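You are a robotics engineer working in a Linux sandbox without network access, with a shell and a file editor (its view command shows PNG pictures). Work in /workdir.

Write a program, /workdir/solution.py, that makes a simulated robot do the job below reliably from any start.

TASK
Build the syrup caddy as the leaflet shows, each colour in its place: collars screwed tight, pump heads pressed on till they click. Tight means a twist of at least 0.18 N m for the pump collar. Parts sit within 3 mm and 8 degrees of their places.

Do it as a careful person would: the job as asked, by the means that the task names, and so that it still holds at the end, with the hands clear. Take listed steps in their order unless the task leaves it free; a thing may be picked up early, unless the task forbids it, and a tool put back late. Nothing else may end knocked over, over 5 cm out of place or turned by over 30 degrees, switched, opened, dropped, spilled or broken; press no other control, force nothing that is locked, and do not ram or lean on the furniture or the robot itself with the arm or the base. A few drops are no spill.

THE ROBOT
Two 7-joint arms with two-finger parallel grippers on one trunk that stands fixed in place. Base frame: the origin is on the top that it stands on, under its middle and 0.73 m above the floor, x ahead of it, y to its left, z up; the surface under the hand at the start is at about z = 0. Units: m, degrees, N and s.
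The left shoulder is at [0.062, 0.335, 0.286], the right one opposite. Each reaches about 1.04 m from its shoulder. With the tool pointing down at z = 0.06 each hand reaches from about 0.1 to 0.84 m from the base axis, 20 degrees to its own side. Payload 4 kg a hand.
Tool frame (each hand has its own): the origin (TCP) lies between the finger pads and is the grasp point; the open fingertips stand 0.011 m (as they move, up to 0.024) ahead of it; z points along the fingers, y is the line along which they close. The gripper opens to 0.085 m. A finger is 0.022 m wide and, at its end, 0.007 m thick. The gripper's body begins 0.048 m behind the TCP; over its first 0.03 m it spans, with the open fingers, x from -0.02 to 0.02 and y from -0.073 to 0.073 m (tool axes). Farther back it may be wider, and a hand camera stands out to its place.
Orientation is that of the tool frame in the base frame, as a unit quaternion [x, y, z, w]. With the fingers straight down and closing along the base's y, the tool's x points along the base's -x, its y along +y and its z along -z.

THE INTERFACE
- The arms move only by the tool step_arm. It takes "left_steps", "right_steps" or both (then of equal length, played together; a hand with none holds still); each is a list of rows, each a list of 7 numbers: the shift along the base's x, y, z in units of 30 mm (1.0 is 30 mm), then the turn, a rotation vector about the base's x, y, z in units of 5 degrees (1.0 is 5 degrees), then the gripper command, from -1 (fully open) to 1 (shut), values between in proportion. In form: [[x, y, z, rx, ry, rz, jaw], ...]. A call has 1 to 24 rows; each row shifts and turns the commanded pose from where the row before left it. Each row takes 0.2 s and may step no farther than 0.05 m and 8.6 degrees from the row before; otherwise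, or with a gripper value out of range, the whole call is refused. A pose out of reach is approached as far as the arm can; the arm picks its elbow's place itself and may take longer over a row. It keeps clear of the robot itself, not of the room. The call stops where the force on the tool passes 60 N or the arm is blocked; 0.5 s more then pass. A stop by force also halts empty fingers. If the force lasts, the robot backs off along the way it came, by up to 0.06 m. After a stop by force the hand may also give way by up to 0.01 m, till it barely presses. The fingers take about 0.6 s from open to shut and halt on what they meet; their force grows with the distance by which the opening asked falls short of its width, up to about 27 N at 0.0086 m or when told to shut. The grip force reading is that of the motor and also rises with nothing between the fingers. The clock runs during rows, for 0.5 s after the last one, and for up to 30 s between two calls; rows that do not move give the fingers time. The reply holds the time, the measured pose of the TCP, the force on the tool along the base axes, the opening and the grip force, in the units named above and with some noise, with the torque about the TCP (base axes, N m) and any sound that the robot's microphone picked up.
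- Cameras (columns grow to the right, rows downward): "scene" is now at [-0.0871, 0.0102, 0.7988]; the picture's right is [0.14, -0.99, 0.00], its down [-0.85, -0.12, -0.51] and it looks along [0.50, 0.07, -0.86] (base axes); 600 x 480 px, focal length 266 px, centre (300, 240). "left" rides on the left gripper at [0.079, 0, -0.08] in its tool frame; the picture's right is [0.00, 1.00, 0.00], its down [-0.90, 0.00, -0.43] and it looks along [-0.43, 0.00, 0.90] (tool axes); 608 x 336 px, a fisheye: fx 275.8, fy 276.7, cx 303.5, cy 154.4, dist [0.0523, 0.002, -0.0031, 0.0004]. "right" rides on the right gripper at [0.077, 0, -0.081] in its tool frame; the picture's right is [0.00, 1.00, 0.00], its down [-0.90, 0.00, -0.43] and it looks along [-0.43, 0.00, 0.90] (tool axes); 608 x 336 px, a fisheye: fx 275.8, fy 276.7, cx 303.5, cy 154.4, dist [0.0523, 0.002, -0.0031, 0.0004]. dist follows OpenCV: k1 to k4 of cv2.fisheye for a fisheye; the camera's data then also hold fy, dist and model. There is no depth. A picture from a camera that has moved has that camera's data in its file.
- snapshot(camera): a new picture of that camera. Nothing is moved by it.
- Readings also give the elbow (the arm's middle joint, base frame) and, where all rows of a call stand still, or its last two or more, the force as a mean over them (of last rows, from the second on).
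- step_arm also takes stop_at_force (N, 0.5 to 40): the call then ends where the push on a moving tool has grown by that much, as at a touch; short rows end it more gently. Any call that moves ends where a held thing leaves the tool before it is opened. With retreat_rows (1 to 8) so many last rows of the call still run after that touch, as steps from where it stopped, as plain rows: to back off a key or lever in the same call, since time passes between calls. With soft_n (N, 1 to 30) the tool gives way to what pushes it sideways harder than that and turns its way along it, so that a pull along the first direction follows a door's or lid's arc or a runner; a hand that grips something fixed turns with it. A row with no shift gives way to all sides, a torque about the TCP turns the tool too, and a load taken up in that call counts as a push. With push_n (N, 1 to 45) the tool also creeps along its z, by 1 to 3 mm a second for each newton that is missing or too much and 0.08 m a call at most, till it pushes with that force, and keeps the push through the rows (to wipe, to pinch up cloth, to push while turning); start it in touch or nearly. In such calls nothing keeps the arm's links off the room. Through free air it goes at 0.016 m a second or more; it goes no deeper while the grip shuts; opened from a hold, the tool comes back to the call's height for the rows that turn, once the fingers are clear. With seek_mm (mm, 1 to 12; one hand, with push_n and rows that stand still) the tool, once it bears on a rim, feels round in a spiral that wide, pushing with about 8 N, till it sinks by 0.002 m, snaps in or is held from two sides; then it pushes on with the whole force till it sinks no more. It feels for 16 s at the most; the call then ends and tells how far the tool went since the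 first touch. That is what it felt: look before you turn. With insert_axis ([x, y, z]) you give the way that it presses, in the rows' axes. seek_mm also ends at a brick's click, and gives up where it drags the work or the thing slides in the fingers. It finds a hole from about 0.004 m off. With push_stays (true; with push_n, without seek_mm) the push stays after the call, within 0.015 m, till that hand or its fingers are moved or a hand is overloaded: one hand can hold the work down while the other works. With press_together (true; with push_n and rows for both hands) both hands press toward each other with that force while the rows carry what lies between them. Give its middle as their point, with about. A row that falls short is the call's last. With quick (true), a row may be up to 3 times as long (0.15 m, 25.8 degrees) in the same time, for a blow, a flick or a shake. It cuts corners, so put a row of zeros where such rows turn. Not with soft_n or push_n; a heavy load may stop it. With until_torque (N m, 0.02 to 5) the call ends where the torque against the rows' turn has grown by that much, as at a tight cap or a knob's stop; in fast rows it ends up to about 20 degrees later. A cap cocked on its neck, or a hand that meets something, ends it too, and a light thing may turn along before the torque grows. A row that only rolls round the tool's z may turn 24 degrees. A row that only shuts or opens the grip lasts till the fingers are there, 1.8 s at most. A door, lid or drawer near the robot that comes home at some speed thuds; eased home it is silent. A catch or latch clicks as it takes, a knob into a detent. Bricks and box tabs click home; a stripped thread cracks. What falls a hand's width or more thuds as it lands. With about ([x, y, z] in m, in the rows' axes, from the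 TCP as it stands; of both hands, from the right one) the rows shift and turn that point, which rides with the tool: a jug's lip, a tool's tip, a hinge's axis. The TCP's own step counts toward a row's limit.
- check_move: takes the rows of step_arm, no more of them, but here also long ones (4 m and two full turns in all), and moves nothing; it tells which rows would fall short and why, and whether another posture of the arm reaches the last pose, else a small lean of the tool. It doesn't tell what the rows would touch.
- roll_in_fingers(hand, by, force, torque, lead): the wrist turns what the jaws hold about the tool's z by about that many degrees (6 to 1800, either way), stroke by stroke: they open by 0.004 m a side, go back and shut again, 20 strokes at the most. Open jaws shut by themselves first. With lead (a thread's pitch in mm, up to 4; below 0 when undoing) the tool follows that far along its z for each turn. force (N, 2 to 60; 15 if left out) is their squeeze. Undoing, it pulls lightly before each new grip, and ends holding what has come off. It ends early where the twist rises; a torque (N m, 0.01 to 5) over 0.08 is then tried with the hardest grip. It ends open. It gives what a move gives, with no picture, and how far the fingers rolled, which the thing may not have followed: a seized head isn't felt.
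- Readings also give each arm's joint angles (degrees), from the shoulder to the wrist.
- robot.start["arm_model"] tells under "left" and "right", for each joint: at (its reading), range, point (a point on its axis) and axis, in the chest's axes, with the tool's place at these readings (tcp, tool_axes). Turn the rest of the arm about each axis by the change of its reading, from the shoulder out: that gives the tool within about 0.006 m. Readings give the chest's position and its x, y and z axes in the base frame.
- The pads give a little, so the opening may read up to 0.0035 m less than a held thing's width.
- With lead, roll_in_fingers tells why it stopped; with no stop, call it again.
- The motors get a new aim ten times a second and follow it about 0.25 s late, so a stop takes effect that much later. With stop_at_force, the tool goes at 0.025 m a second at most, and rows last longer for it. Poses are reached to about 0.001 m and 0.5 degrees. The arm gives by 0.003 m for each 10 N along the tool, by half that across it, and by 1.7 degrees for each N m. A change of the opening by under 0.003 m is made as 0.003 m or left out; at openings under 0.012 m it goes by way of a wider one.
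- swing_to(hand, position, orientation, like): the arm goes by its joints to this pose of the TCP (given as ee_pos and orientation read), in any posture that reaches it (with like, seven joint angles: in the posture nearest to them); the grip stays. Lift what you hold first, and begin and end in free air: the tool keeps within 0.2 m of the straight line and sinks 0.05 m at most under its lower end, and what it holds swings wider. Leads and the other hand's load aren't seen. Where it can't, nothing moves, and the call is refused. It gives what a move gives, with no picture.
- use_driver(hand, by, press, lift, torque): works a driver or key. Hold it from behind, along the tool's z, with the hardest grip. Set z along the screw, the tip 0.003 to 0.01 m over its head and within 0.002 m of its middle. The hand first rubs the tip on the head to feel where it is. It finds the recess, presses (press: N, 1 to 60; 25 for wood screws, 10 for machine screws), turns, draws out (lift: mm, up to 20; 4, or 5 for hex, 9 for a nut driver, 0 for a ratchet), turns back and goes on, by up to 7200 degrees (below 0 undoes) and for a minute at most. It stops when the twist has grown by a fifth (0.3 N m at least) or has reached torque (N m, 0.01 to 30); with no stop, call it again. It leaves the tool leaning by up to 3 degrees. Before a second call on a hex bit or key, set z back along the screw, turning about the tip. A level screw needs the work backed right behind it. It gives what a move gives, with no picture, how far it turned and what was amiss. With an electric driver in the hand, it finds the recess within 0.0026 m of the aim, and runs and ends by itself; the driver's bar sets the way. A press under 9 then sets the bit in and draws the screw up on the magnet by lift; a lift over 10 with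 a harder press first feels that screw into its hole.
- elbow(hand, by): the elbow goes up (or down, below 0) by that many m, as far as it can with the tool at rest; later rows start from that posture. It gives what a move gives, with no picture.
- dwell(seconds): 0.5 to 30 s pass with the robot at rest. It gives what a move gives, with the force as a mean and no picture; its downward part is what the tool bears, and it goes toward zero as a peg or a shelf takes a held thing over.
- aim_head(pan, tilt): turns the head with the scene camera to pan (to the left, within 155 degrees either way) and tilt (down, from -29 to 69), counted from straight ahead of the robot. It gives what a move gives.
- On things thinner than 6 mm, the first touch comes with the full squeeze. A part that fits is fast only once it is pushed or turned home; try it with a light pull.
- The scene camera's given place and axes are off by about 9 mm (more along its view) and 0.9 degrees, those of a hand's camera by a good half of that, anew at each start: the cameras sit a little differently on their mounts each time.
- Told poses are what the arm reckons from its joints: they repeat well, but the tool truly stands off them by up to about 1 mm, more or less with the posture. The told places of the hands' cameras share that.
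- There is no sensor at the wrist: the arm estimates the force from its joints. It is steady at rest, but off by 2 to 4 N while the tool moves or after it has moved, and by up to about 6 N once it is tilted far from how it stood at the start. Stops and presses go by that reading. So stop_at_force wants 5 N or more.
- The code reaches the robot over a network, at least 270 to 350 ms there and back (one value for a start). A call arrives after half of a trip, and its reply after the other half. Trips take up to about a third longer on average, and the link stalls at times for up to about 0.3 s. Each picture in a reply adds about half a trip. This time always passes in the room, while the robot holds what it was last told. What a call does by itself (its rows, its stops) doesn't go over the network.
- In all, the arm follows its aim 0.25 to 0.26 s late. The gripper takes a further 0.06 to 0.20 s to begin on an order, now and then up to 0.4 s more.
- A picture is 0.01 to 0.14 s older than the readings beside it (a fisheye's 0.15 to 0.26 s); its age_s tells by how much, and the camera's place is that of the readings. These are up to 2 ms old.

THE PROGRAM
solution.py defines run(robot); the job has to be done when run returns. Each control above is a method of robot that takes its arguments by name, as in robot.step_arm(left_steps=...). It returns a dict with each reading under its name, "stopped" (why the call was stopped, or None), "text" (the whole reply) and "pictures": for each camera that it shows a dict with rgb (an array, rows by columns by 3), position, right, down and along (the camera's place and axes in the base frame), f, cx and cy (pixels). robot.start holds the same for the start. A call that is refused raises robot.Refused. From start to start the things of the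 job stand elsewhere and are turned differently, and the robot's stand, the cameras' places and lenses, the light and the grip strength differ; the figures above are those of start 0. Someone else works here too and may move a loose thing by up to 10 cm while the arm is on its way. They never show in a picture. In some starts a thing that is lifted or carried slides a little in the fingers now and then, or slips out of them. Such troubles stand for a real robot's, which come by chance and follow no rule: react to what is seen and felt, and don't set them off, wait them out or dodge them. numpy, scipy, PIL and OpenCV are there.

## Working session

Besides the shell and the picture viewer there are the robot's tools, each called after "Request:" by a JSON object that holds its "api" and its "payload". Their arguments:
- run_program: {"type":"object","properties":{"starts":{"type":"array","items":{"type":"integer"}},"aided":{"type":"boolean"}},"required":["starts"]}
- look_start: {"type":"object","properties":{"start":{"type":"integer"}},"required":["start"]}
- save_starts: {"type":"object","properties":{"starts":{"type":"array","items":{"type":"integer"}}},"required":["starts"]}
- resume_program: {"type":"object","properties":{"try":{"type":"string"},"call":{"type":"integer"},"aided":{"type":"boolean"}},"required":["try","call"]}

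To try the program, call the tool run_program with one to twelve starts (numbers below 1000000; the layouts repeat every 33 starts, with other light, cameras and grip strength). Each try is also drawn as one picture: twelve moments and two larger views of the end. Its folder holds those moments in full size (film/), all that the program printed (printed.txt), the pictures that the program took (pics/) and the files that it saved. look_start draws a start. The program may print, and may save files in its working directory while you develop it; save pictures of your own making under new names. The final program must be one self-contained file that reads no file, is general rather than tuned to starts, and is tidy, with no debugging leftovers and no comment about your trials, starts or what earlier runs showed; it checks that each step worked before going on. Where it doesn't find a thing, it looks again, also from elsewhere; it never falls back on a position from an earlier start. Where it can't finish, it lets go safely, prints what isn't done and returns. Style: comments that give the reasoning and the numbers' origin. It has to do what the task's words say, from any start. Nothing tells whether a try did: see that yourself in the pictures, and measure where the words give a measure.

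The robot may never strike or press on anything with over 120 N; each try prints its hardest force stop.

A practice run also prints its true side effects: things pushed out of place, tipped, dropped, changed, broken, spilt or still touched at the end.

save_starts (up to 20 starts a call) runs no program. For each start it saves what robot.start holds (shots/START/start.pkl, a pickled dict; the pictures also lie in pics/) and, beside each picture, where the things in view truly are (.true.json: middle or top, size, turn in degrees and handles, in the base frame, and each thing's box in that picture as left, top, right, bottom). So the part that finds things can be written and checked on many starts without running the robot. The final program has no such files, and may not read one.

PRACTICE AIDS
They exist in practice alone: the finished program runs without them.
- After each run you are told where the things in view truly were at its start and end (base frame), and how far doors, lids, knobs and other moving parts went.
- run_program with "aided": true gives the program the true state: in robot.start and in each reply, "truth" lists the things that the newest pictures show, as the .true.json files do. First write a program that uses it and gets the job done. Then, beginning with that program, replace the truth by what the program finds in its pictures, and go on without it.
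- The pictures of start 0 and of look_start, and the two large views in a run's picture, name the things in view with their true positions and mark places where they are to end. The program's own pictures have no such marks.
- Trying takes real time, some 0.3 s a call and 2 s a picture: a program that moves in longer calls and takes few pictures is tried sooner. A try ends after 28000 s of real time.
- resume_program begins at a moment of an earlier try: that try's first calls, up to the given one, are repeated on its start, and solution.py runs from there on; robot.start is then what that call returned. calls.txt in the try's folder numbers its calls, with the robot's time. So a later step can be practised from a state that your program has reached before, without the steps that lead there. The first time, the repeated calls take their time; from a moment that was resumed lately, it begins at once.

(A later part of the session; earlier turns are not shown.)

```bash
cd /workdir; sed -n 95,386p src/p6_plan.py
```

```text
    """Rates the ways to take a part and to get rid of it again. Costs are about 1 for each thing that is awkward."""

    def __init__(self, world, arms):
        self.world, self.arms = world, arms
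        self.failed = []    # tool poses at which something went wrong
        self.bold = False   # whether to plan without a reserve, as nothing was found with it

    def rate(self, arm, part, tools, widths, measured=False):
        """The cost of coming to each tool pose with the part between the fingers; infinite where it can't be done.

        Plans keep 3 mm and 6 degrees in reserve, most of which may be used up once the part has been measured.
        """
        least, least_room = (0.5 * MM, 2) if measured or self.bold or arm.held is part else (3 * MM, 6)
        joints, room = arm.chain.solve(tools)
        tilt = 180 - tilt_of(tools)
        costs = np.full(len(tools), np.inf)
        obstacles = [thing for thing in self.world.things if thing is not part] + arm.other.parked
        for width in set(widths):
            rows = np.flatnonzero((widths == width) & (room > least_room) & (tilt < 80))
            gaps = np.full(len(tools), 0.05)
            shut, opened = hand_balls(width), hand_balls(width + GAP)
            below = (part.corners[:, 2].max() if part.kind in ('bottle', 'pump') else 0.03)
            stops = [(0, 0, shut), (0, 0, opened), (0.4, 0, opened), (1, 0, opened), (1, 0.4, opened), (1, 1, opened),
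                     (0, 0.15, shut), (0, 0.4, shut), (0, 1, shut)]
            for back, up, balls in stops:
                if not len(rows):
                    break
                poses = tools[rows] @ shift(z=-back * BACK)
                lift = (self.world.skyline(part) + (0.02 if back else below - 0.01) - poses[:, 2, 3]).clip(0)
                poses = moved(poses, np.outer(up * lift, UP))
                there, spare = arm.chain.solve(poses)
                room[rows] = np.where(np.abs(there - joints[rows]).max(1) < 1.4, np.minimum(room[rows], spare), -90)
                everything = np.concatenate([carry_balls(poses, balls), arm.chain.balls(there)[1]], 1)
                gaps[rows] = np.minimum(gaps[rows], self.world.clearance(everything, obstacles))
                rows = rows[(gaps[rows] > least) & (room[rows] > least_room)]
            costs[rows] = ((tilt / 35) ** 2 + 1.5 * ramp(gaps, 9 * MM, 3 * MM) ** 2 + 0.3 * ramp(gaps, 0.03, 0.0)
                           + ramp(room, 25, 5) ** 2 + 0.1 * np.abs(joints - arm.joints).max(1))[rows]
        for pose in self.failed:
            costs += 1.5 * (norm(tools[:, :3, 3] - pose[:3, 3]) < 0.02) * (np.abs(tools - pose).max((1, 2)) < 0.4)
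        return costs

    def picks(self, arm, part, pose, anyhow=False):
        """For each style, the best grasp of the part at that pose, with its cost."""
        grasps, best = grasps_of(part.kind, anyhow), {}
        costs = self.rate(arm, part, pose @ np.array([grasp.pose for grasp in grasps]),
                          np.array([grasp.width for grasp in grasps]))
        for cost, grasp in sorted(zip(costs, grasps), key=lambda rated: rated[0]):
            if np.isfinite(cost):
                best.setdefault(grasp.style, (cost + grasp.cost, grasp))
        return list(best.values())

    def places(self, arm, part, grasps, poses):
        """For each grasp, the cost of the best of these poses for the part, and that pose."""
        tools = poses[None] @ np.array([grasp.pose for grasp in grasps]).reshape(-1, 1, 4, 4)
        widths = np.repeat([grasp.width for grasp in grasps], len(poses))
        costs = self.rate(arm, part, tools.reshape(-1, 4, 4), widths).reshape(len(grasps), len(poses))
        return [(row.min(), poses[row.argmin()]) for row in costs]

    def direct(self, arm, part, grasps):
        """For each grasp, the cost of building the part in with it and the pose that the part then takes."""
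        goals = spins(self.world.caddy.pose @ part.seat, SYMMETRY[part.kind])
        steepest = STEEPEST[part.kind] + 5 * (arm.held is part)
        return [(cost if 180 - tilt_of(grasp.pose) <= steepest else np.inf, pose)
                for grasp, (cost, pose) in zip(grasps, self.places(arm, part, grasps, goals))]

    def onward(self, part, pose):
        """The least cost of taking the part from a pose straight to its place."""
        costs = [np.inf]
        for arm in self.arms:
            picks = self.picks(arm, part, pose)
            if picks:
                ends = self.direct(arm, part, [grasp for _, grasp in picks])
                costs += [first + second for (first, _), (second, _) in zip(picks, ends)]
        return min(costs)

    def stages(self, part, bare):
        """Where the part can wait upright for a new grasp: in an empty holder, or `bare` on a free spot of the top."""
        if not bare:
            return [spins(foot, SYMMETRY[part.kind]) for foot in self.world.empty_holders(part)]
        if part.kind == 'plate':    # how it is turned decides which hand can take it next
            return [spins(pose, 2) for spot in self.free_spots(part) for pose in spins(shift(*spot), 8)[:4]]
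        return [spins(shift(*spot), 12) for spot in self.free_spots(part)]

    def space_at(self, part, spots):
        """How far spots on the top are from everything but the part (80 mm at most), and whether they are level."""
        floor = self.world.floor_at(spots[:, None] + Prism(0, 0, 100).corners)
        space = np.min([thing.distance(spots + 0.02 * UP) for thing in self.world.things if thing is not part], 0)
        return space.clip(None, 0.08), np.ptp(floor, axis=1) == 0

    def free_spots(self, part):
        """A few level spots on the top that are far from everything else."""
        spots = grid(np.arange(0.15, 0.5, 0.02), np.arange(-0.3, 0.31, 0.02), [0.0]).reshape(-1, 3)
        space, level = self.space_at(part, spots)
        worth = np.where(level & (space > 0.05), 3 * space - norm(spots - (0.25, 0, 0)), -9)
        chosen = []
        while len(chosen) < 4 and worth.max() > -9:
            best = spots[worth.argmax()]
            chosen.append(best + self.world.floor_at(best) * UP)
            worth[norm(spots - best) < 0.07] = -9
        return chosen

    def to_be_rid(self, arm):
        """A tool pose for leaving the held part on a free spot in any way: the one from which it falls least."""
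        part, load = arm.held, arm.load()
        turned = np.array([tool_pose(0, 0, 0, yaw, pitch) for yaw in range(0, 360, 30) for pitch in range(-60, 61, 15)])
        balls, corners = carry_balls(turned, load), carry(turned @ inverse(arm.grasp), part.corners)
        heights = 4 * MM - (balls[..., 2] - balls[..., 3]).min(1)
        falls = heights + corners[..., 2].mean(1)
        spots = self.free_spots(part)
        tools = np.concatenate([moved(turned, spot + np.outer(heights, UP)) for spot in spots] or [turned])
        costs = self.rate(arm, part, tools, np.full(len(tools), arm.width)) + np.resize(falls, len(tools)) / (5 * MM)
        if costs.min() == np.inf:
            raise Trouble(f'there is no place to leave the {part}')
        return tools[costs.argmin()]

    def staged(self, arm, part, grasps, bare, known):
        """For each grasp, the cost of getting the part to its place by way of a stage, and its pose on that stage."""
        best = [(np.inf, None)] * len(grasps)
        for number, poses in enumerate(self.stages(part, bare)):
            ends = self.places(arm, part, grasps, poses)
            if min(cost for cost, _ in ends) < np.inf:
                if number not in known:
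                    known[number] = self.onward(part, poses[0])
                best = [min(old, (cost + known[number] + 1.5 + 0.2 * number, pose), key=lambda end: end[0])
                        for old, (cost, pose) in zip(best, ends)]
        return best

    def cleared(self, arm, part, grasps):
        """For each grasp, the cost of laying the part in the open, where more grasps reach it, and its pose there."""
        poses = []
        for spot, (up, _) in itertools.product(self.free_spots(part)[:2], RESTS[part.kind]):
            rest = resting(up) @ shift(*-part.middle)
            rest = moved(rest, -carry(rest, part.corners)[:, 2].min() * UP)
            poses += [shift(*spot) @ turn('z', yaw) @ rest
                      for yaw in range(0, 360, 30) if norm((spot - part.centre)[:2]) > 0.03]
        return [(cost + 15, pose) for cost, pose in self.places(arm, part, grasps, np.array(poses))] if poses else []

    def handed(self, arm, part, grasps):
        """For each grasp, the cost of passing the part to the other hand, and the grasp that it can take it with."""
        takes = [grasp for grasp in grasps_of(part.kind) if 180 - tilt_of(grasp.pose) <= STEEPEST[part.kind]]
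        styles = {grasp.style: grasp for grasp in takes}
        ends = dict(zip(styles, (cost for cost, _ in self.direct(arm.other, part, list(styles.values())))))
        takes.sort(key=lambda take: take.cost + min(ends[take.style], 4))

        def sweep(grasp):
            """The fingers as they shut, and as they come in open."""
            shut, opened = (hand_balls(width)[:FINGER_BALLS] for width in (grasp.width, grasp.width + GAP))
            poses = np.array([grasp.pose @ shift(z=-back) for back in (0, 0.01, 0.025)])
            return carry_balls(grasp.pose[None], shut)[0], carry_balls(poses, opened).reshape(-1, 4)

        found = []
        for give in grasps:
            holding, leaving = sweep(give)
            best = (np.inf, None)
            for take in takes:
                cost = 4 + take.cost + min(ends[take.style], 4)
                if cost >= best[0]:
                    break
                if angle_between(give.pose[:3, 2], take.pose[:3, 2]) > 85:
                    taking, coming = sweep(take)
                    gap = min(ball_gap(holding, np.r_[taking, coming]), ball_gap(taking, leaving))
                    if gap > MM:
                        best = min(best, (cost + ramp(gap, 4 * MM, MM), take), key=lambda end: end[0])
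            found.append(best)
        return found

    def best(self, part, choices, afresh=False):
        """Of (arm, cost so far, grasp) choices, the cheapest (arm, grasp, way on, target); plain ways come first."""
        usual, bare = (functools.partial(self.staged, bare=how, known={}) for how in (part.kind not in HOLDERS, True))
        # A plate also stands on its 4 mm edge, but tips over at a lean of 6 degrees: so that comes late.
        ways = [('build', self.direct, 3.5), ('stage', usual, 10), ('pass', self.handed, 20),
                *[('stage', bare, 20)] * (part.kind == 'plate'), ('clear', self.cleared, 0)]
        plans = []
        for way, ends_of, good_enough in (way for way in ways if way[0] == 'stage' or not afresh):
            for arm in self.arms:
                own = sorted(((cost, grasp) for who, cost, grasp in choices if who is arm), key=lambda rated: rated[0])
                own = own if way == 'build' else own[:16]
                if own:
                    ends = ends_of(arm, part, [grasp for _, grasp in own])
                    plans += [(first + second, arm, grasp, way, target)
                              for (first, grasp), (second, target) in zip(own, ends)]
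            plan = min(plans, key=lambda plan: plan[0], default=(np.inf,))
            if plan[0] < good_enough:
                break
        if not np.isfinite(plan[0]):
            raise NoWay(f'no way was found to get the {part} to its place')
        return plan[1:]

    def to_pick(self, part):
        """The arm and the grasp to take the part with. The last resort is any grasp that gets it out of where it is."""
        try:
            choices = [(arm, *rated) for arm in self.arms for rated in self.picks(arm, part, part.pose)]
            return self.best(part, choices)[:2]
        except NoWay:
            choices = [(arm, *rated) for arm in self.arms if self.bold
                       for rated in self.picks(arm, part, part.pose, True)]
            if not choices:
                raise
            return min(choices, key=lambda choice: choice[1])[::2]

    def can_take(self, part, without=None):
        """Whether a grasp with the usual reserve gets the part on its way, if need be with another thing gone."""
        world, things, bold = self.world, self.world.things, self.bold
        world.things, self.bold = [thing for thing in things if thing is not without], False
        try:
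            return bool(self.to_pick(part))
        except NoWay:
            return False
        finally:
            world.things, self.bold = things, bold

    def in_the_way(self, part, loose):
        """The loose part to set aside first, if any: it lies over this one's place, or keeps the hands from it."""
        there, above = part.placed(self.world.caddy.pose @ part.seat), grid([0], [0], np.arange(0, 0.1, 5 * MM))[0, 0]
        hemmed_in = self.bold and not self.can_take(part)
        for other in sorted(loose, key=lambda other: other.distance(part.centre)):
            over = there.distance(carry(other.pose, skin_of(other.kind)[0])[:, None] - above).min() < MM
            beside = hemmed_in and norm(other.centre - part.centre) < 0.2       # the hand and its camera span that
            if (over or beside and self.can_take(part, other)) and self.can_take(other):
                return other
        return None

    def is_stuck(self, part):
        """Whether this is a fallen plate that lacks room or level ground for a grasp, or that a grasp has missed."""
        slant = np.degrees(np.arccos(min(abs(part.pose[2, 1]), 1)))
        missed = any(norm(pose[:3, 3] - part.centre) < 0.035 for pose in self.failed)
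        return part.kind == 'plate' and slant < 45 and (slant > 6 or missed or not self.can_take(part))

    def slides(self, plate):
        """Straight ways of up to 0.16 m that get a lying plate more into the open, the best first, in steps."""
        world, skin = self.world, carry(plate.pose, skin_of('plate')[0][:60])
        ways = np.array([np.outer(np.arange(17) * 0.01, turn('z', yaw)[:3, 0]) for yaw in range(0, 360, 10)])
        points = skin + ways[:, :, None]
        beside = np.min([thing.distance(points) for thing in world.things if thing is not plate], 0)
        above = points[..., 2] - world.floor_at(points)
        # It may brush what it touches now, but go no deeper into anything. Once it has left a board, it sinks.
        deep = np.sum(beside < -MM, -1) + np.sum(above < -3 * MM, -1)
        free = np.logical_and.accumulate(deep <= deep[:, :1], 1)
        ways[..., 2] = -np.maximum.accumulate(np.minimum(beside, above).min(-1).clip(0), 1)
        spots = (plate.centre + ways).reshape(-1, 3) * (1, 1, 0)
        space, level = self.space_at(plate, spots)
        worth = 3 * space + 0.05 * level - 0.3 * norm(spots - (0.25, 0, 0)) - 3 * world.floor_at(spots, world.bumps)
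        gains = np.where(free, worth.reshape(free.shape) - worth[0] - 0.1 * norm(ways), 0)
        return [ways[way, :step + 1] for way, step in zip(*np.unravel_index(np.argsort(-gains, None), gains.shape))
                if gains[way, step] > 0.015]

    def to_drag(self, plate):
        """An arm, its pose with the shut fingertips on a lying plate and a shift to drag it by, if there is a way."""
        turned = np.array([tool_pose(0, 0, 0, yaw, pitch) @ turn('x', roll)
                           for yaw in range(0, 360, 15) for pitch in range(-45, 46, 15) for roll in (-20, 0, 20)])
        pads = carry_balls(turned, hand_balls(0)[:PAD_BALLS])
        lows = pads[..., :3] - pads[..., 3:] * UP
        tips = np.mean(lows, 1, where=lows[..., 2:] < lows[..., 2:].min(1, keepdims=True) + MM)
        # Pressed off its middle, a plate may swivel or tip; so that comes second.
        spots = carry(plate.pose, plate.middle + np.r_[[0 * UP], grid([-13, 13], [0], [-8, 8]).reshape(-1, 3)] * MM)
        tools = np.concatenate([moved(turned, spot + 2 * MM * UP - tips) for spot in spots])
        off_middle = np.arange(len(tools)) >= len(turned)

        def rated(arm, poses):
            return self.rate(arm, plate, poses, np.zeros(len(poses)))

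        starts = [(arm, rated(arm, tools) + off_middle) for arm in self.arms]
        starts = [(arm, costs, np.argsort(costs)[:40]) for arm, costs in starts if costs.min() < np.inf]
        for way in self.slides(plate)[:120]:
            plans = [(costs[k] + more, arm, tools[k]) for arm, costs, best in starts
                     for k, more in zip(best, rated(arm, moved(tools[best], way[-1])))]
            for cost, arm, tool in sorted(plans, key=lambda plan: plan[0])[:6]:
                if cost < np.inf and rated(arm, moved(np.tile(tool, (len(way), 1, 1)), way)).max() < np.inf:
                    return arm, tool, way[-1] * (1, 1, 0)
        return None

    def to_go_on(self, arm, afresh=False):
        """The way on with the held part and its target; `afresh` asks for a stage, to get a new grasp."""
        return self.best(arm.held, [(arm, 0.0, Grasp(arm.grasp, arm.width))], afresh)[2:]

    def meeting(self, giver, take):
        """A pose for the part in the air at which both arms are at ease and far from each other and from the room."""
        # With its hand level and drawn back, the left arm reaches 0.44 m to the side; the wall has to be well beyond.
        poses = np.tile(shift(*MIDDLE) @ shift(y=min(0, self.world.walls[1] - 0.52)), (3000, 1, 1))
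        poses[:, :3, :3] = Rotation.random(len(poses), random_state=0).as_matrix()
        arms, ease, postures = (giver, giver.other), 0, []
        for arm, grasp in zip(arms, (giver.grasp, take.pose)):
            (near, room), (back, spare) = (arm.chain.solve(poses @ grasp @ shift(z=-by)) for by in (0, 1.5 * BACK))
            room, outward = np.minimum(room, spare), arm.side * (poses @ grasp)[:, 1, 2]
            ease = ease + np.where(room > 8, room.clip(None, 30) / 30 - outward, -99)
            postures.append(np.stack([near, back], 1))
        for k in np.argsort(-ease)[:40]:
            balls = [arm.chain.balls(joints[k])[1] for arm, joints in zip(arms, postures)]
            clear = self.world.clearance(np.concatenate(balls), self.world.things).min()
            if ease[k] > -50 and ball_gap(balls[0][0], balls[1][0]) > 0.05 and clear > 0.03:
                return poses[k]
        raise Trouble('the hands have no place to meet')
```

```bash
cd /workdir; W=150 sh dev/L 049_start274 300 470 'step_arm|swing_to|fit |search |ROOM' | head -34; echo ...; W=190 sh dev/L 049_start274 1075 1260 'step_arm|swing_to|is_stuck|in_the_way' | head -60; echo ...;  W=190 sh dev/L 049_start267 1070 1180 'step_arm|swing_to|is_stuck|in_the_way' | head -40
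```

```text
300 = measure_seat (mango bottle v33) -> [396.0 22.1 13.6|t0.3 y-79.9] caddy [380.3 19.3 0.5|t0.3 y-79.9]
300 = check (mango bottle v33) -> None [396.1 23.5 13.3|t0.1 y9.9]
300 CK 3 call 115
300 > build_in (ginger bottle)
300 = is_stuck (ginger bottle) -> False 
300 = is_stuck (ginger bottle) -> False 
300 = in_the_way (ginger bottle (black collar black collar black collar lime head mango head ginger head)) -> None 
300 ! to_pick (ginger bottle) no way was found to get the ginger bottle to its place
300 ! build_in (ginger bottle) no way was found to get the ginger bottle to its place
300 PRINT Trying again: no way was found to get the ginger bottle to its place.
300 CK 4 call 115
300 > build_in (ginger bottle)
300 > find (ginger bottle)
300 > look_at ([0.5979 0.2883 0.0274])
326 = recognise (ginger bottle True [0.5979 0.2883 0.0274]) -> 0.6869 [545.2 280.7 26.0|t88.2 y-178.0]
326 = is_stuck (ginger bottle) -> False 
326 = is_stuck (ginger bottle) -> False 
326 ! to_pick (ginger bottle) no way was found to get the ginger bottle to its place
326 = in_the_way (ginger bottle (black collar black collar black collar lime head mango head ginger head)) -> None 
326 = to_pick (ginger bottle) -> (right G(3, 135, 0)) 
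352 = confirm (ginger bottle v38) -> True [544.1 284.1 25.1|t88.0 y-173.3]
365 = measure_held (right) -> v39 [544.3 286.2 199.9|t88.6 y-147.9] inhand [20.0 2.1 -13.2|t44.8 y-179.5]
365 = to_go_on (right) -> (pass G(0, 0, 0)) 
365 > hand_over (right G(0, 0, 0))
380 = measure_held (right) -> v40 [360.9 -19.8 360.6|t68.6 y-92.5] inhand [19.1 0.7 -13.0|t44.9 y179.2]
407 = measure_held (left) -> v41 [363.4 -19.5 361.5|t69.0 y-92.3] inhand [-2.8 -1.3 70.3|t178.4 y-89.9]
407 = to_go_on (left) -> (build [411.4 -64.5 13.8|t0.3 y-169.9]) 
407 > insert (left [411.4 -64.5 13.8|t0.3 y-169.9] True)
419 = measure_held (left) -> v42 [412.2 -64.4 59.7|t0.4 y-170.3] inhand [-2.8 -0.5 70.4|t178.8 y-89.4]
419 = measure_seat (ginger bottle v42) -> [412.4 -64.2 13.8|t0.3 y-79.4] caddy [380.6 19.4 0.5|t0.3 y-79.4]
427 = lower (left [412.4 -64.2 13.8|t0.3 y-169.4] 0.032 15) -> None high 31.7
446 = feel_in (15 4) -> left joints allow a turn about the tool's z of: [360.0, -70.0] | the left tool went since the first touch: [-0.0011, 0.0001, -
450 = measure_seat (ginger bottle v43) -> [411.6 -64.2 13.8|t0.3 y-79.8] caddy [380.3 19.5 0.5|t0.3 y-79.8]
450 = check (ginger bottle v43) -> None [411.5 -65.0 13.7|t0.2 y-170.1]
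...
1087 fit ginger head v81 [387.4 -250.4 9.0|t0.1 y178.5] -> [389.4 -251.6 8.7|t0.3 y177.6] share 0.84
1087 fit ginger head v81 [387.1 -250.8 8.5|t0.1 y177.8] -> [389.6 -251.6 8.5|t0.1 y177.5] share 0.84
1087 = confirm (ginger head v81) -> True [389.6 -251.6 8.5|t0.1 y177.5]
1100 fit ginger head v82 [389.4 -251.6 189.0|t0.2 y177.8] -> [390.4 -251.3 189.6|t0.2 y177.5] share 0.67
1100 search ginger head v82 [389.4 -251.6 189.0|t0.2 y177.8] -> [390.0 -251.7 189.9|t0.8 y177.6] share 0.70
1100 fit ginger head v82 [390.4 -251.3 189.6|t0.2 y177.5] -> [390.4 -251.3 189.6|t0.3 y177.5] share 0.67
1100 = measure_held (left) -> v82 [390.4 -251.3 189.6|t0.3 y177.5] inhand [3.6 -0.2 29.0|t164.6 y31.2]
1100 = to_go_on (left) -> (build [407.8 -61.8 151.8|t0.4 y-169.8]) 
1100 > insert (left [407.8 -61.8 151.8|t0.4 y-169.8] True)
1104 fit ginger head v83 [408.1 -61.3 196.8|t0.6 y-169.8] -> [407.3 -62.1 196.1|t0.5 y-170.0] share 0.75
1104 search ginger head v83 [408.1 -61.3 196.8|t0.6 y-169.8] -> [408.0 -61.5 195.2|t0.5 y-170.3] share 0.80
1104 fit ginger head v83 [407.3 -62.1 196.1|t0.5 y-170.0] -> [407.3 -62.1 196.1|t0.5 y-170.1] share 0.75
1104 = measure_held (left) -> v83 [407.3 -62.1 196.1|t0.5 y-170.1] inhand [5.0 -0.3 29.4|t164.7 y31.5]
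1104 ROOM ginger head 0.42 gap 9.4
1104 fit metal caddy v83 [377.4 21.8 0.5|t0.4 y-79.8] -> [379.7 20.5 0.5|t0.4 y-80.3] share 0.68
1104 fit black collar v83 [409.7 -63.4 106.8|t0.4 y-80.3] -> [410.0 -63.8 106.8|t0.3 y-80.3] share 0.52
1104 fit white stem v83 [410.7 -64.0 23.8|t0.4 y-80.3] -> [410.5 -64.7 23.8|t0.3 y-80.3] share 0.78
1104 = measure_seat (ginger head v83) -> [409.8 -64.5 151.8|t0.4 y-170.3] caddy [379.7 20.5 0.5|t0.4 y-80.3]
1111 = lower (left [409.8 -64.5 151.8|t0.4 y-170.3] 0.01 6) -> None high 8.7
1128 = feel_in (20 4) -> left joints allow a turn about the tool's z of: [120.0, -310.0] | the left tool went since the first touch: [0.0, -0.0005, -0.0001] 
1131 = sticks (left) -> False 
1134 fit ginger head v85 [409.9 -64.0 197.0|t0.2 y-170.1] -> [410.1 -63.5 196.9|t0.2 y-170.3] share 0.80
1134 search ginger head v85 [409.9 -64.0 197.0|t0.2 y-170.1] -> [410.5 -63.0 196.4|t0.3 y-170.3] share 0.82
1134 fit ginger head v85 [410.1 -63.5 196.9|t0.2 y-170.3] -> [410.1 -63.5 196.9|t0.2 y-170.3] share 0.80
1134 = measure_held (left) -> v85 [410.1 -63.5 196.9|t0.2 y-170.3] inhand [4.6 -0.1 29.6|t164.6 y31.7]
1134 ROOM ginger head 0.42 gap 8.9
1134 fit metal caddy v85 [379.7 20.5 0.5|t0.4 y-80.3] -> [379.7 20.8 0.5|t0.4 y-80.2] share 0.70
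1134 fit black collar v85 [409.8 -63.2 106.8|t0.4 y-80.2] -> [410.2 -63.9 106.8|t0.4 y-80.2] share 0.53
1134 fit white stem v85 [410.9 -64.0 23.8|t0.4 y-80.2] -> [410.8 -64.6 23.8|t0.3 y-80.2] share 0.77
1134 = measure_seat (ginger head v85) -> [410.1 -64.5 151.8|t0.4 y-170.2] caddy [379.7 20.8 0.5|t0.4 y-80.2]
1141 = lower (left [410.1 -64.5 151.8|t0.4 y-170.2] 0.01 6) -> None high 8.7
1158 = feel_in (20 6) -> left joints allow a turn about the tool's z of: [120.0, -300.0] | the left tool went since the first touch: [-0.0007, -0.0053, 0.0009] 
1161 = sticks (left) -> False 
1161 ! insert (left [407.8 -61.8 151.8|t0.4 y-169.8] True) the ginger head doesn't go in
1161 ! build_in (ginger head) the ginger head doesn't go in
1161 PRINT Trying again: the ginger head doesn't go in.
1161 > get_rid (left)
1163 fit ginger head v87 [409.7 -70.5 188.7|t1.0 y-169.7] -> [409.8 -70.4 188.7|t1.2 y-169.6] share 0.84
1163 search ginger head v87 [409.7 -70.5 188.7|t1.0 y-169.7] -> [410.0 -70.0 188.5|t1.3 y-169.5] share 0.82
1163 fit ginger head v87 [409.8 -70.4 188.7|t1.2 y-169.6] -> [409.9 -70.4 188.7|t1.2 y-169.6] share 0.84
1163 = measure_held (left) -> v87 [409.9 -70.4 188.7|t1.2 y-169.6] inhand [4.3 -0.1 29.6|t164.8 y31.6]
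1163 = to_go_on (left) -> (stage [250.0 0.0 0.0|t0.0 y-150.0]) 
1163 > set_down (left [250.0 0.0 0.0|t0.0 y-150.0])
1183 fit ginger head v88 [250.3 -0.4 29.6|t0.2 y-149.7] -> [250.4 -0.5 29.6|t0.1 y-150.0] share 0.78
1183 search ginger head v88 [250.3 -0.4 29.6|t0.2 y-149.7] -> [250.1 -0.8 29.9|t0.6 y-150.0] share 0.79
1183 fit ginger head v88 [250.4 -0.5 29.6|t0.1 y-150.0] -> [250.4 -0.5 29.6|t0.1 y-150.0] share 0.78
1183 = measure_held (left) -> v88 [250.4 -0.5 29.6|t0.1 y-150.0] inhand [4.4 -0.2 29.5|t165.0 y31.9]
1183 ROOM ginger head 0.95 gap 5.5
1189 = lower (left [250.0 0.0 0.0|t0.0 y-150.0] 0.004 6) -> None high -0.9
1192 CK 12 call 372
1192 > build_in (ginger head)
1192 > find (metal caddy)
1192 > look_at ([0.3796 0.0208 0.023 ])
1208 = recognise (metal caddy True [0.3796 0.0208 0.023 ]) -> 0.6421 [379.6 19.7 1.2|t0.3 y-80.0]
1208 = to_pick (ginger head) -> (left G(0, 0, 0)) 
1224 fit ginger head v94 [250.0 0.0 0.0|t0.0 y-150.0] -> [249.0 -2.7 0.2|t0.5 y-149.6] share 0.83
1224 fit ginger head v94 [249.1 -2.0 0.9|t0.2 y-149.8] -> [249.2 -2.7 0.9|t0.2 y-149.5] share 0.82
1224 = confirm (ginger head v94) -> True [249.2 -2.7 0.9|t0.2 y-149.5]
1237 fit ginger head v95 [249.0 -2.5 189.0|t0.3 y-149.5] -> [249.3 -2.9 188.9|t0.1 y-149.3] share 0.60
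1237 search ginger head v95 [249.0 -2.5 189.0|t0.3 y-149.5] -> [248.3 -4.1 187.1|t0.7 y-149.9] share 0.76
...
1073 fit lime head v84 [480.4 -390.3 201.5|t0.6 y-13.7] -> [480.6 -391.3 201.3|t0.6 y-16.0] share 0.55
1073 search lime head v84 [480.4 -390.3 201.5|t0.6 y-13.7] -> [478.2 -390.4 197.1|t0.7 y-15.2] share 0.82
1073 fit lime head v84 [480.6 -391.3 201.3|t0.6 y-16.0] -> [480.6 -391.4 201.3|t0.6 y-15.9] share 0.56
1073 = measure_held (right) -> v84 [480.6 -391.4 201.3|t0.6 y-15.9] inhand [0.3 0.8 29.9|t179.9 y-12.8]
1073 = to_go_on (right) -> (build [392.4 102.8 150.8|t0.1 y165.3]) 
1073 > insert (right [392.4 102.8 150.8|t0.1 y165.3] True)
1082 fit lime head v85 [391.7 102.9 195.8|t0.5 y165.5] -> [390.5 103.0 195.6|t0.4 y165.5] share 0.45
1082 search lime head v85 [391.7 102.9 195.8|t0.5 y165.5] -> [394.1 100.4 189.4|t1.9 y164.5] share 0.73
1082 fit lime head v85 [394.1 100.4 189.4|t1.9 y164.5] -> [394.1 100.4 189.4|t1.9 y164.5] share 0.73
1082 = measure_held (right) -> v85 [394.1 100.4 189.4|t1.9 y164.5] inhand [-3.1 -0.3 36.3|t177.7 y-11.8]
1082 ROOM lime head 0.20 gap 10.8
1084 fit lime head v86 [392.5 102.0 196.1|t0.2 y165.3] -> [392.4 102.2 196.1|t0.1 y165.4] share 0.70
1084 search lime head v86 [392.5 102.0 196.1|t0.2 y165.3] -> [392.3 102.0 196.0|t0.7 y165.2] share 0.74
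1084 fit lime head v86 [392.4 102.2 196.1|t0.1 y165.4] -> [392.4 102.2 196.1|t0.1 y165.4] share 0.70
1084 = measure_held (right) -> v86 [392.4 102.2 196.1|t0.1 y165.4] inhand [-2.8 -0.1 36.2|t177.7 y-11.9]
1084 ROOM lime head 0.21 gap 10.7
1084 fit metal caddy v86 [354.4 21.5 -0.0|t0.1 y-104.7] -> [352.9 18.7 -0.1|t0.1 y-104.8] share 0.74
1084 fit black collar v86 [390.9 99.9 105.8|t0.1 y-104.8] -> [390.7 99.4 105.7|t0.2 y-104.8] share 0.53
1084 fit white stem v86 [390.6 99.2 22.8|t0.1 y-104.8] -> [390.6 100.1 22.7|t0.1 y-104.8] share 0.68
1084 = measure_seat (lime head v86) -> [390.8 100.3 150.8|t0.1 y165.2] caddy [352.9 18.7 -0.0|t0.1 y-104.8]
1093 = lower (right [390.8 100.3 150.8|t0.1 y165.2] 0.01 6) -> None high 6.1
1111 = feel_in (20 4) -> right joints allow a turn about the tool's z of: [310.0, -110.0] | the right tool went since the first touch: [0.0012, -0.0007, -0.0026] 
1114 fit metal caddy v87 [352.9 18.7 -0.0|t0.1 y-104.8] -> [353.0 18.4 -0.0|t0.1 y-104.8] share 0.72
1114 fit black collar v87 [391.0 99.6 105.7|t0.1 y-104.8] -> [390.8 100.0 105.7|t0.2 y-104.8] share 0.58
1114 fit white stem v87 [390.7 99.8 22.7|t0.1 y-104.8] -> [390.5 100.2 22.7|t0.2 y-104.8] share 0.58
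1114 = measure_seat (lime head v87) -> [390.8 100.5 150.7|t0.1 y165.2] caddy [353.0 18.4 -0.0|t0.1 y-104.8]
1114 fit lime head v87 [390.9 100.0 150.7|t0.1 y177.2] -> [391.0 99.9 150.7|t0.1 y177.7] share 0.07
1114 ! check (lime head v87) the lime head doesn't seem to sit right
1114 ! build_in (lime head) the lime head doesn't seem to sit right
1114 PRINT Trying again: the lime head doesn't seem to sit right.
1114 CK 11 call 356
1114 > build_in (lime head)
1114 > find (lime head)
1114 > look_at ([0.391 0.1   0.04 ])
1134 = recognise (lime head True [0.391  0.1    0.1622]) -> 0.7187 [250.5 142.9 10.7|t76.7 y-35.3]
1134 > look_at ([0.2576 0.1516 0.0133])
1144 = recognise (lime head True [0.391  0.1    0.1622]) -> 0.741 [250.6 142.8 10.8|t76.7 y-35.6]
1144 = to_pick (lime head) -> (left G(4, 345, 180)) 
1165 fit lime head v95 [250.6 142.8 10.8|t76.7 y-35.6] -> [249.7 142.1 10.6|t76.2 y-35.5] share 0.67
1165 fit lime head v95 [250.5 142.5 10.7|t76.7 y-35.0] -> [249.8 142.1 10.7|t76.6 y-35.6] share 0.65
```

View /workdir/tmp/ends.png

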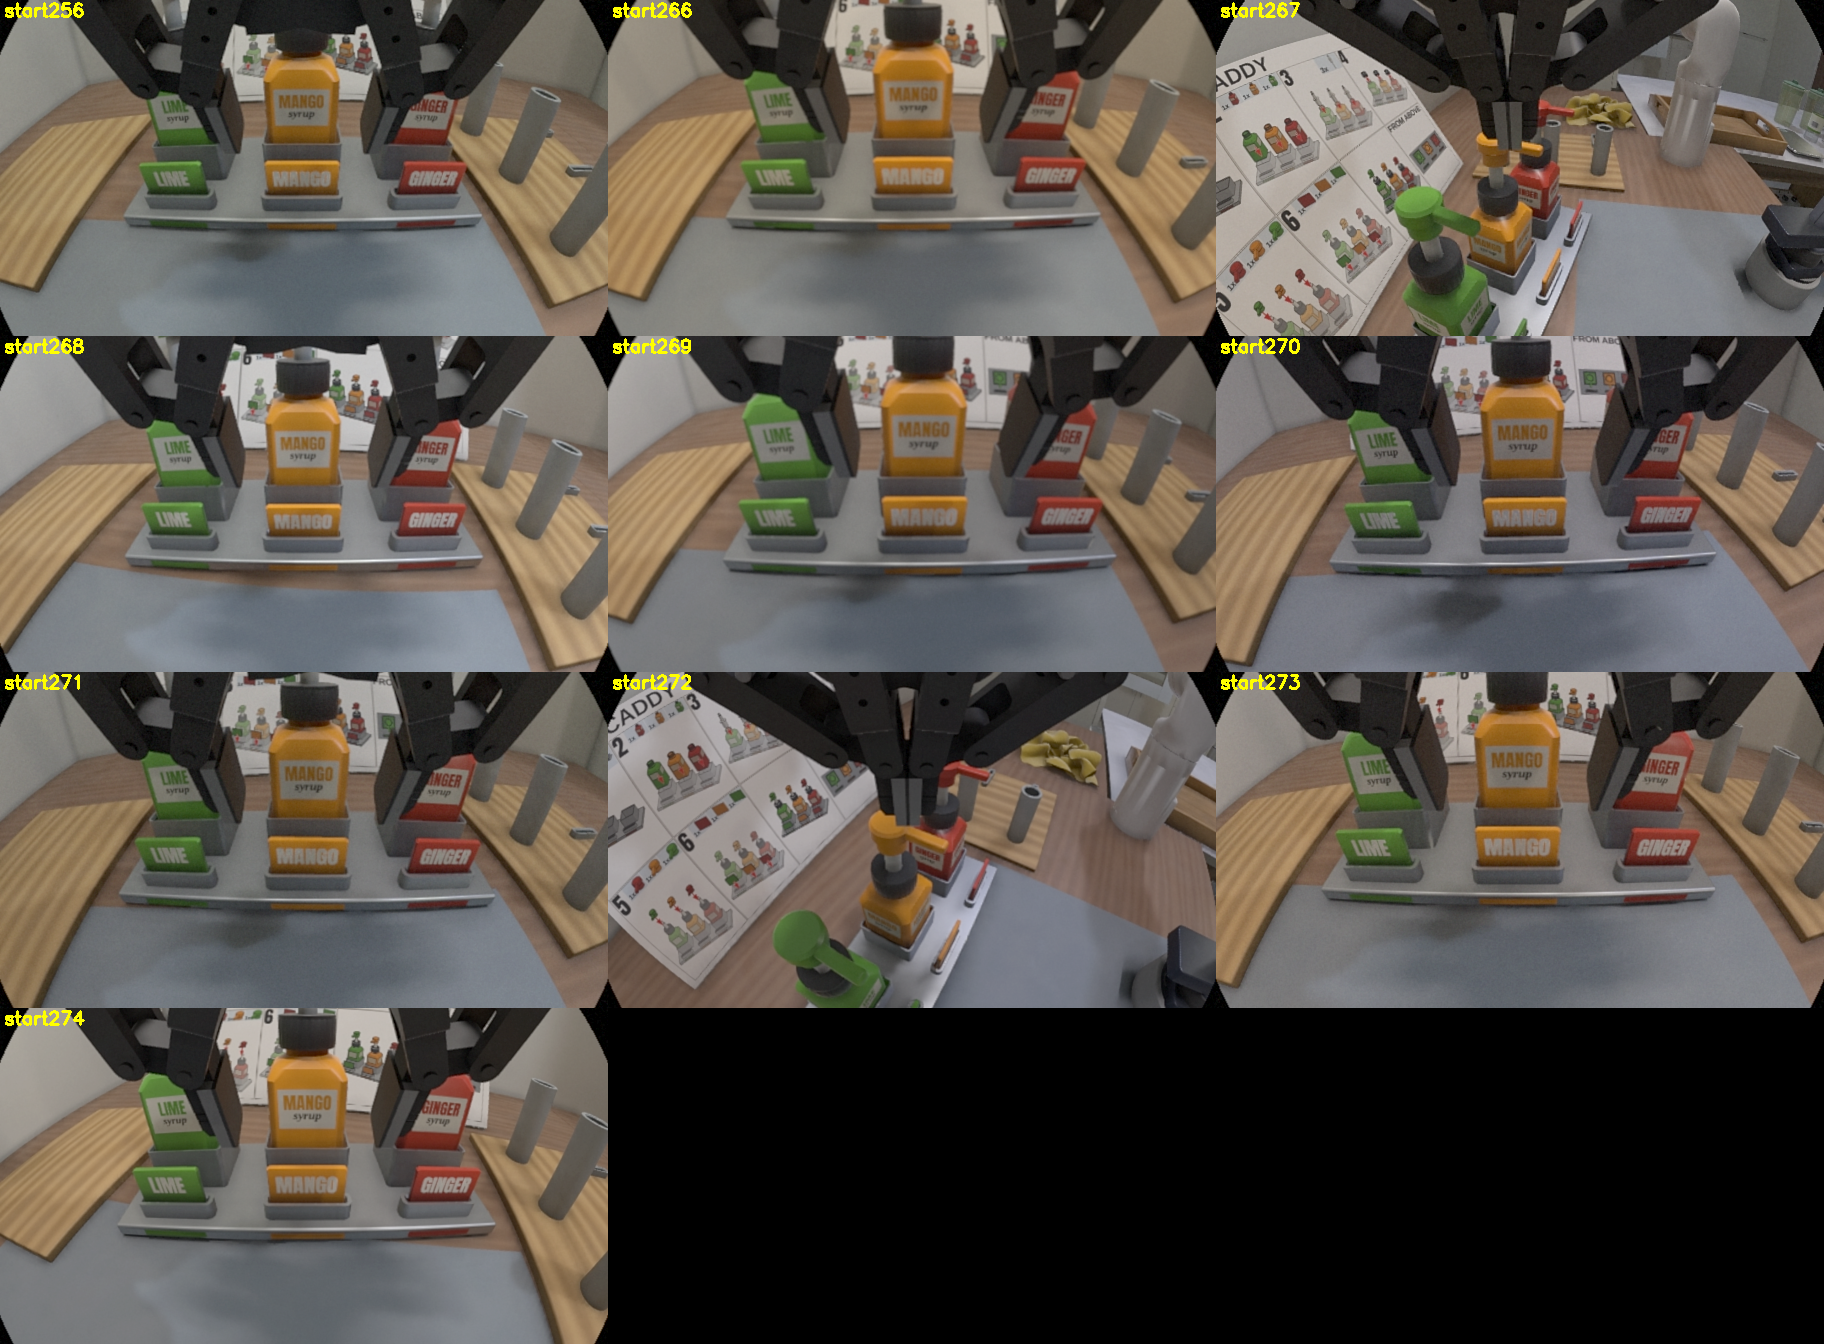

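```bash
cd /workdir; ls dev | tr '\n' ' '; echo; grep -n "dump\|CK" dev/hooks.py | head; sed -n 1,30p dev/chain.py; sed -n 1,94p src/p6_plan.py
```

```text
H L LL allpics.py bare.py base.py cal.py chain.py dr.py drag0.py drop.py drop2.py ends.py ex1.py ex2.py ex3.py ex4.py ex5.py exlib.py flip.py held.py held2.py hem.py hooks.py kin.py leaf.py lost.py mk.sh moved.py near.py off.py pics.py plan.py platestat.py quiet.py r242.py r242b.py r242c.py r242d.py r242e.py raw.py rear.py reg.py res.py skew.py slid2.py slides.py slips.py some.py spout.py spout2.py spout3.py spout4.py sub.py surv.py survr.py swings.py t1.py t2.py t3.py t4.py tilts.py viz.py world.py wrap.py x1.py x10.py x2.py x3.py x4.py x5.py x6.py x7.py x8.py x9.py 
77:    if all(a.held is None for a in self.arms): _cks.append(_state(self)); log('CK', len(_cks) - 1, 'call', _n[0])
96:def dump():
99:    pickle.dump(dict(views=V, fits=_fits, truths=_truths, things=[(t.kind, t.colour, t.pose) for t in w.things], walls=w.walls, floor=w.floor, bumps=w.bumps, cks=_cks), open('dump.pkl', 'wb'))
104:        D = pickle.load(open('/workdir/runs/%s/dump.pkl' % RESUME[0], 'rb')); spy.start = D['cks'][RESUME[1]]['readings']
108:    finally: log('end'); dump()
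from world import *
from multiprocessing import Pool
import time
def chain(j,p):
    pl=j.planner; steps=[]
    for a in j.arms: a.held=None
    arm=None; pl.bold=False; pl.failed=[]; nos=0
    for _ in range(14):
        try:
            if arm is None:
                plan=pl.is_stuck(p) and pl.to_drag(p)
                if plan and steps.count('drag')<4:
                    q=moved(p.pose,plan[2]); c=carry(q,p.corners); p.pose=moved(q,(j.world.floor_at(c).max()-c[:,2].min())*UP); steps.append('drag'); continue
                arm,g=pl.to_pick(p); arm.held,arm.grasp,arm.width=p,g.pose,g.width; steps.append(f'{arm.name[0]}{g.style[:2]}')
            way,t=pl.to_go_on(arm); steps.append(way)
            if way=='build': return True,steps
            arm.held=None
            if way=='pass':
                arm=arm.other; arm.held,arm.grasp,arm.width=p,t.pose,t.width; steps.append(f'{arm.name[0]}{t.style[:2]}')
            else: p.pose=t; arm=None
        except NoWay:
            steps.append('NOWAY'); nos+=1
            if arm is not None or pl.bold: return False,steps
            pl.bold=True
    return False,steps
def one(run):
    D=load(run); out=[]; rng=np.random.default_rng(int(run[-3:])); seen=set()
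    for k,c in enumerate(D['cks']):
        built=[(t[0],t[1]) for t in c['things'] if t[5]]
        if len(built)<12 or len(built) in seen or len(built)==15: continue


# ---------------------------------------------------------------------------------- choosing grasps

BACK = 0.05     # the hand comes in and leaves along its fingers over this distance
GAP = 0.014     # it opens this much wider than the part

STEEPEST = {'bottle': 32, 'pump': 90, 'collar': 47, 'head': 20, 'plate': 61}  # most lean of the hand that builds it in

# Where the pads can hold each kind: height on its axis (mm), width there (mm), turns about the axis, leans away
# from the axis, how far the fingertips reach past that place (mm), and a cost for being less firm. Where a
# frame follows, its z stands in for the axis: a head that is hemmed in can be had by its spout or by its ends.
# A fallen plate is only 4 mm high, so the fingertips are planned to stop short of it and to feel their way on.
SQUARE, ROUND, ANY_LEAN = range(0, 360, 90), range(0, 360, 15), range(0, 181, 15)
GRIPS = {
    'bottle': [(74, 54, SQUARE, (0, 10, 20, 30, 45), 23, 0.0), (74, 54, SQUARE, (0, 10, 20, 30, 45), 10, 1.0),
               (56, 54, SQUARE, (40, 50, 60, 75, 90), 14, 0.2), (28, 50, SQUARE, (75, 90, 105, 120, 135, 180), 14, 0.4),
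               (97, 27.5, ROUND, (0, 10, 20, 30), 5, 1.5), (101, 27.5, ROUND, (40, 50, 60), 5, 2.5)],
    'pump': [(114, 12, ROUND, (0, 15, 30), 10, 0.0), (116, 12, ROUND, (45, 60, 75), 5, 0.2),
             (82, 20, ROUND, (90, 110, 130), 6, 0.4)],
    'collar': [(12, 36, ROUND, (0, 15, 30), 8, 0.0),
               (11, 36, ROUND, (0, 20, 35, 45, 60, 90, 120, 140, 160, 180), 2, 0.6)],
    'head': [(17, 28, ROUND, (0, 15, 30), 11, 0.0), (17, 28, ROUND, (0, 20, 35, 50, 70, 90, 110, 130), 4, 0.8),
             (6, 21.5, ROUND, (180, 160), 4, 0.3), (0, 21.5, ROUND, (90, 105, 120, 140), 6, 0.5),
             (0, 5.5, (0, 180), ANY_LEAN, 2, 2.0, shift(0.028, 0, 0.017) @ turn('x', 90)),
             (17, 7, (0, 180), ANY_LEAN, 3, 3.0, shift(0.028)),
             (0, 23, (0, 180), ANY_LEAN, 4, 2.0, shift(z=0.0115) @ turn('x', 90))],
    'plate': [(26, 46, (90, 270), (0, 20, 25, 30, 35, 42, 50, 60), 8, 0.0), (28, 4, (0, 180), (0, 30), 10, 0.5),
              (10, 46, (90, 270), (90,), -1, 1.2), (18, 46, (90, 270), (90,), -1, 1.0),
              (18, 46, (90, 270), (70, 110), -5, 2.0), (18, 46, (90, 270), (50, 130), -9, 2.5),
              (10, 46, (90, 270), (140, 160, 180), 8, 1.0),
              *[(0, 36, (90, 270), leans, bite, cost, shift(z=0.018) @ turn('y', 90))
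                for leans, bite, cost in (((90,), -1, 1.5), ((70, 110), -5, 2.5), ((50, 130), -9, 3.0),
                                          ((0, 25, 155, 180), 0, 2.0))]],
}


@dataclass(eq=False)
class Grasp:
    pose: np.ndarray    # of the tool, in the part's frame
    width: float
    cost: float = 0.0
    style: tuple = ()   # grasps of one style are alike but for the part's symmetry
    feel: float = 0.0   # how far the fingertips go on from there, unless they touch


def pinches(part):
    """More rows like those of GRIPS: wherever a line along one of the part's axes leaves it squarely at both ends."""
    points, normals = skin_of(part.kind)
    for frame in (turn('z', 90), shift(), turn('x', 90)):
        way, middles = frame[:3, 1], []
        for point in points - 2 * MM * unit(normals):
            line = point + np.outer(np.arange(-70, 70, 0.25) * MM, way)
            ends = line[part.distance(line) < 0.1 * MM][[0, -1]]
            middle, width = ends.mean(0), round(norm(ends[1] - ends[0]) / MM)
            square = part.distance(ends + np.outer((-3 * MM, 3 * MM), way)).min() > 2.8 * MM
            if square and width < 60 and all(norm(middle - other) > part.reach / 4 for other in middles):
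                middles.append(middle)
                for bite, cost in ((6, 3), (2, 4)):
                    lever = norm(middle - part.middle) / 0.02       # far from its middle, the part may swing
                    yield 0, width, (0, 180), ANY_LEAN, bite, cost + lever, shift(*middle) @ frame


@functools.cache
def grasps_of(kind, anyhow=False):
    """All grasps in which only the pads touch the part; with `anyhow`, also those that just serve to fish it out."""
    part, grasps = Thing(kind, pose=shift()), []
    rows = GRIPS[kind] + list(pinches(part) if anyhow else ())
    for row, (height, width, turns, leans, bite, cost, *frame) in enumerate(rows):
        shut, opened = hand_balls(width * MM), hand_balls(width * MM + GAP)
        fingertip = shut[:PAD_BALLS, 2].max() + 3 * MM
        for yaw, lean in itertools.product(turns, sorted({way * lean % 360 for lean in leans for way in (1, -1)})):
            pose = tool_pose(0, 0, height * MM, yaw, lean) @ shift(z=bite * MM - fingertip)
            pose = frame[0] @ pose if frame else pose
            gaps = [part.distance(carry(pose, balls[:, :3])) - balls[:, 3] for balls in (shut, opened)]
            if gaps[0][:PAD_BALLS].min() > -MM and gaps[0][PAD_BALLS:].min() > 0 and gaps[1].min() > 3 * MM:
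                # A spout that points aside hides behind a finger, and from 45 degrees on the finger brushes it.
                aside = np.sin(np.radians(yaw)) ** 2 * (kind == 'head')
                awkward = 0.6 * aside + 1.5 * (aside > 0.4 and height > 13)
                awkward += kind == 'pump' and 280 < lean < 320      # pointing away from the camera, it hides too
                style = row, lean, yaw % (360 // SYMMETRY[kind])
                grasps.append(Grasp(pose, width * MM, cost + awkward, style, (6 - bite) * MM * (bite < 0)))
    return grasps


def spins(pose, count):
    return np.array([pose @ turn('z', 360 * k / count) for k in range(count)])


def ball_gap(a, b):
    return (norm(a[:, None, :3] - b[None, :, :3]) - a[:, None, 3] - b[None, :, 3]).min()


class Planner:
```

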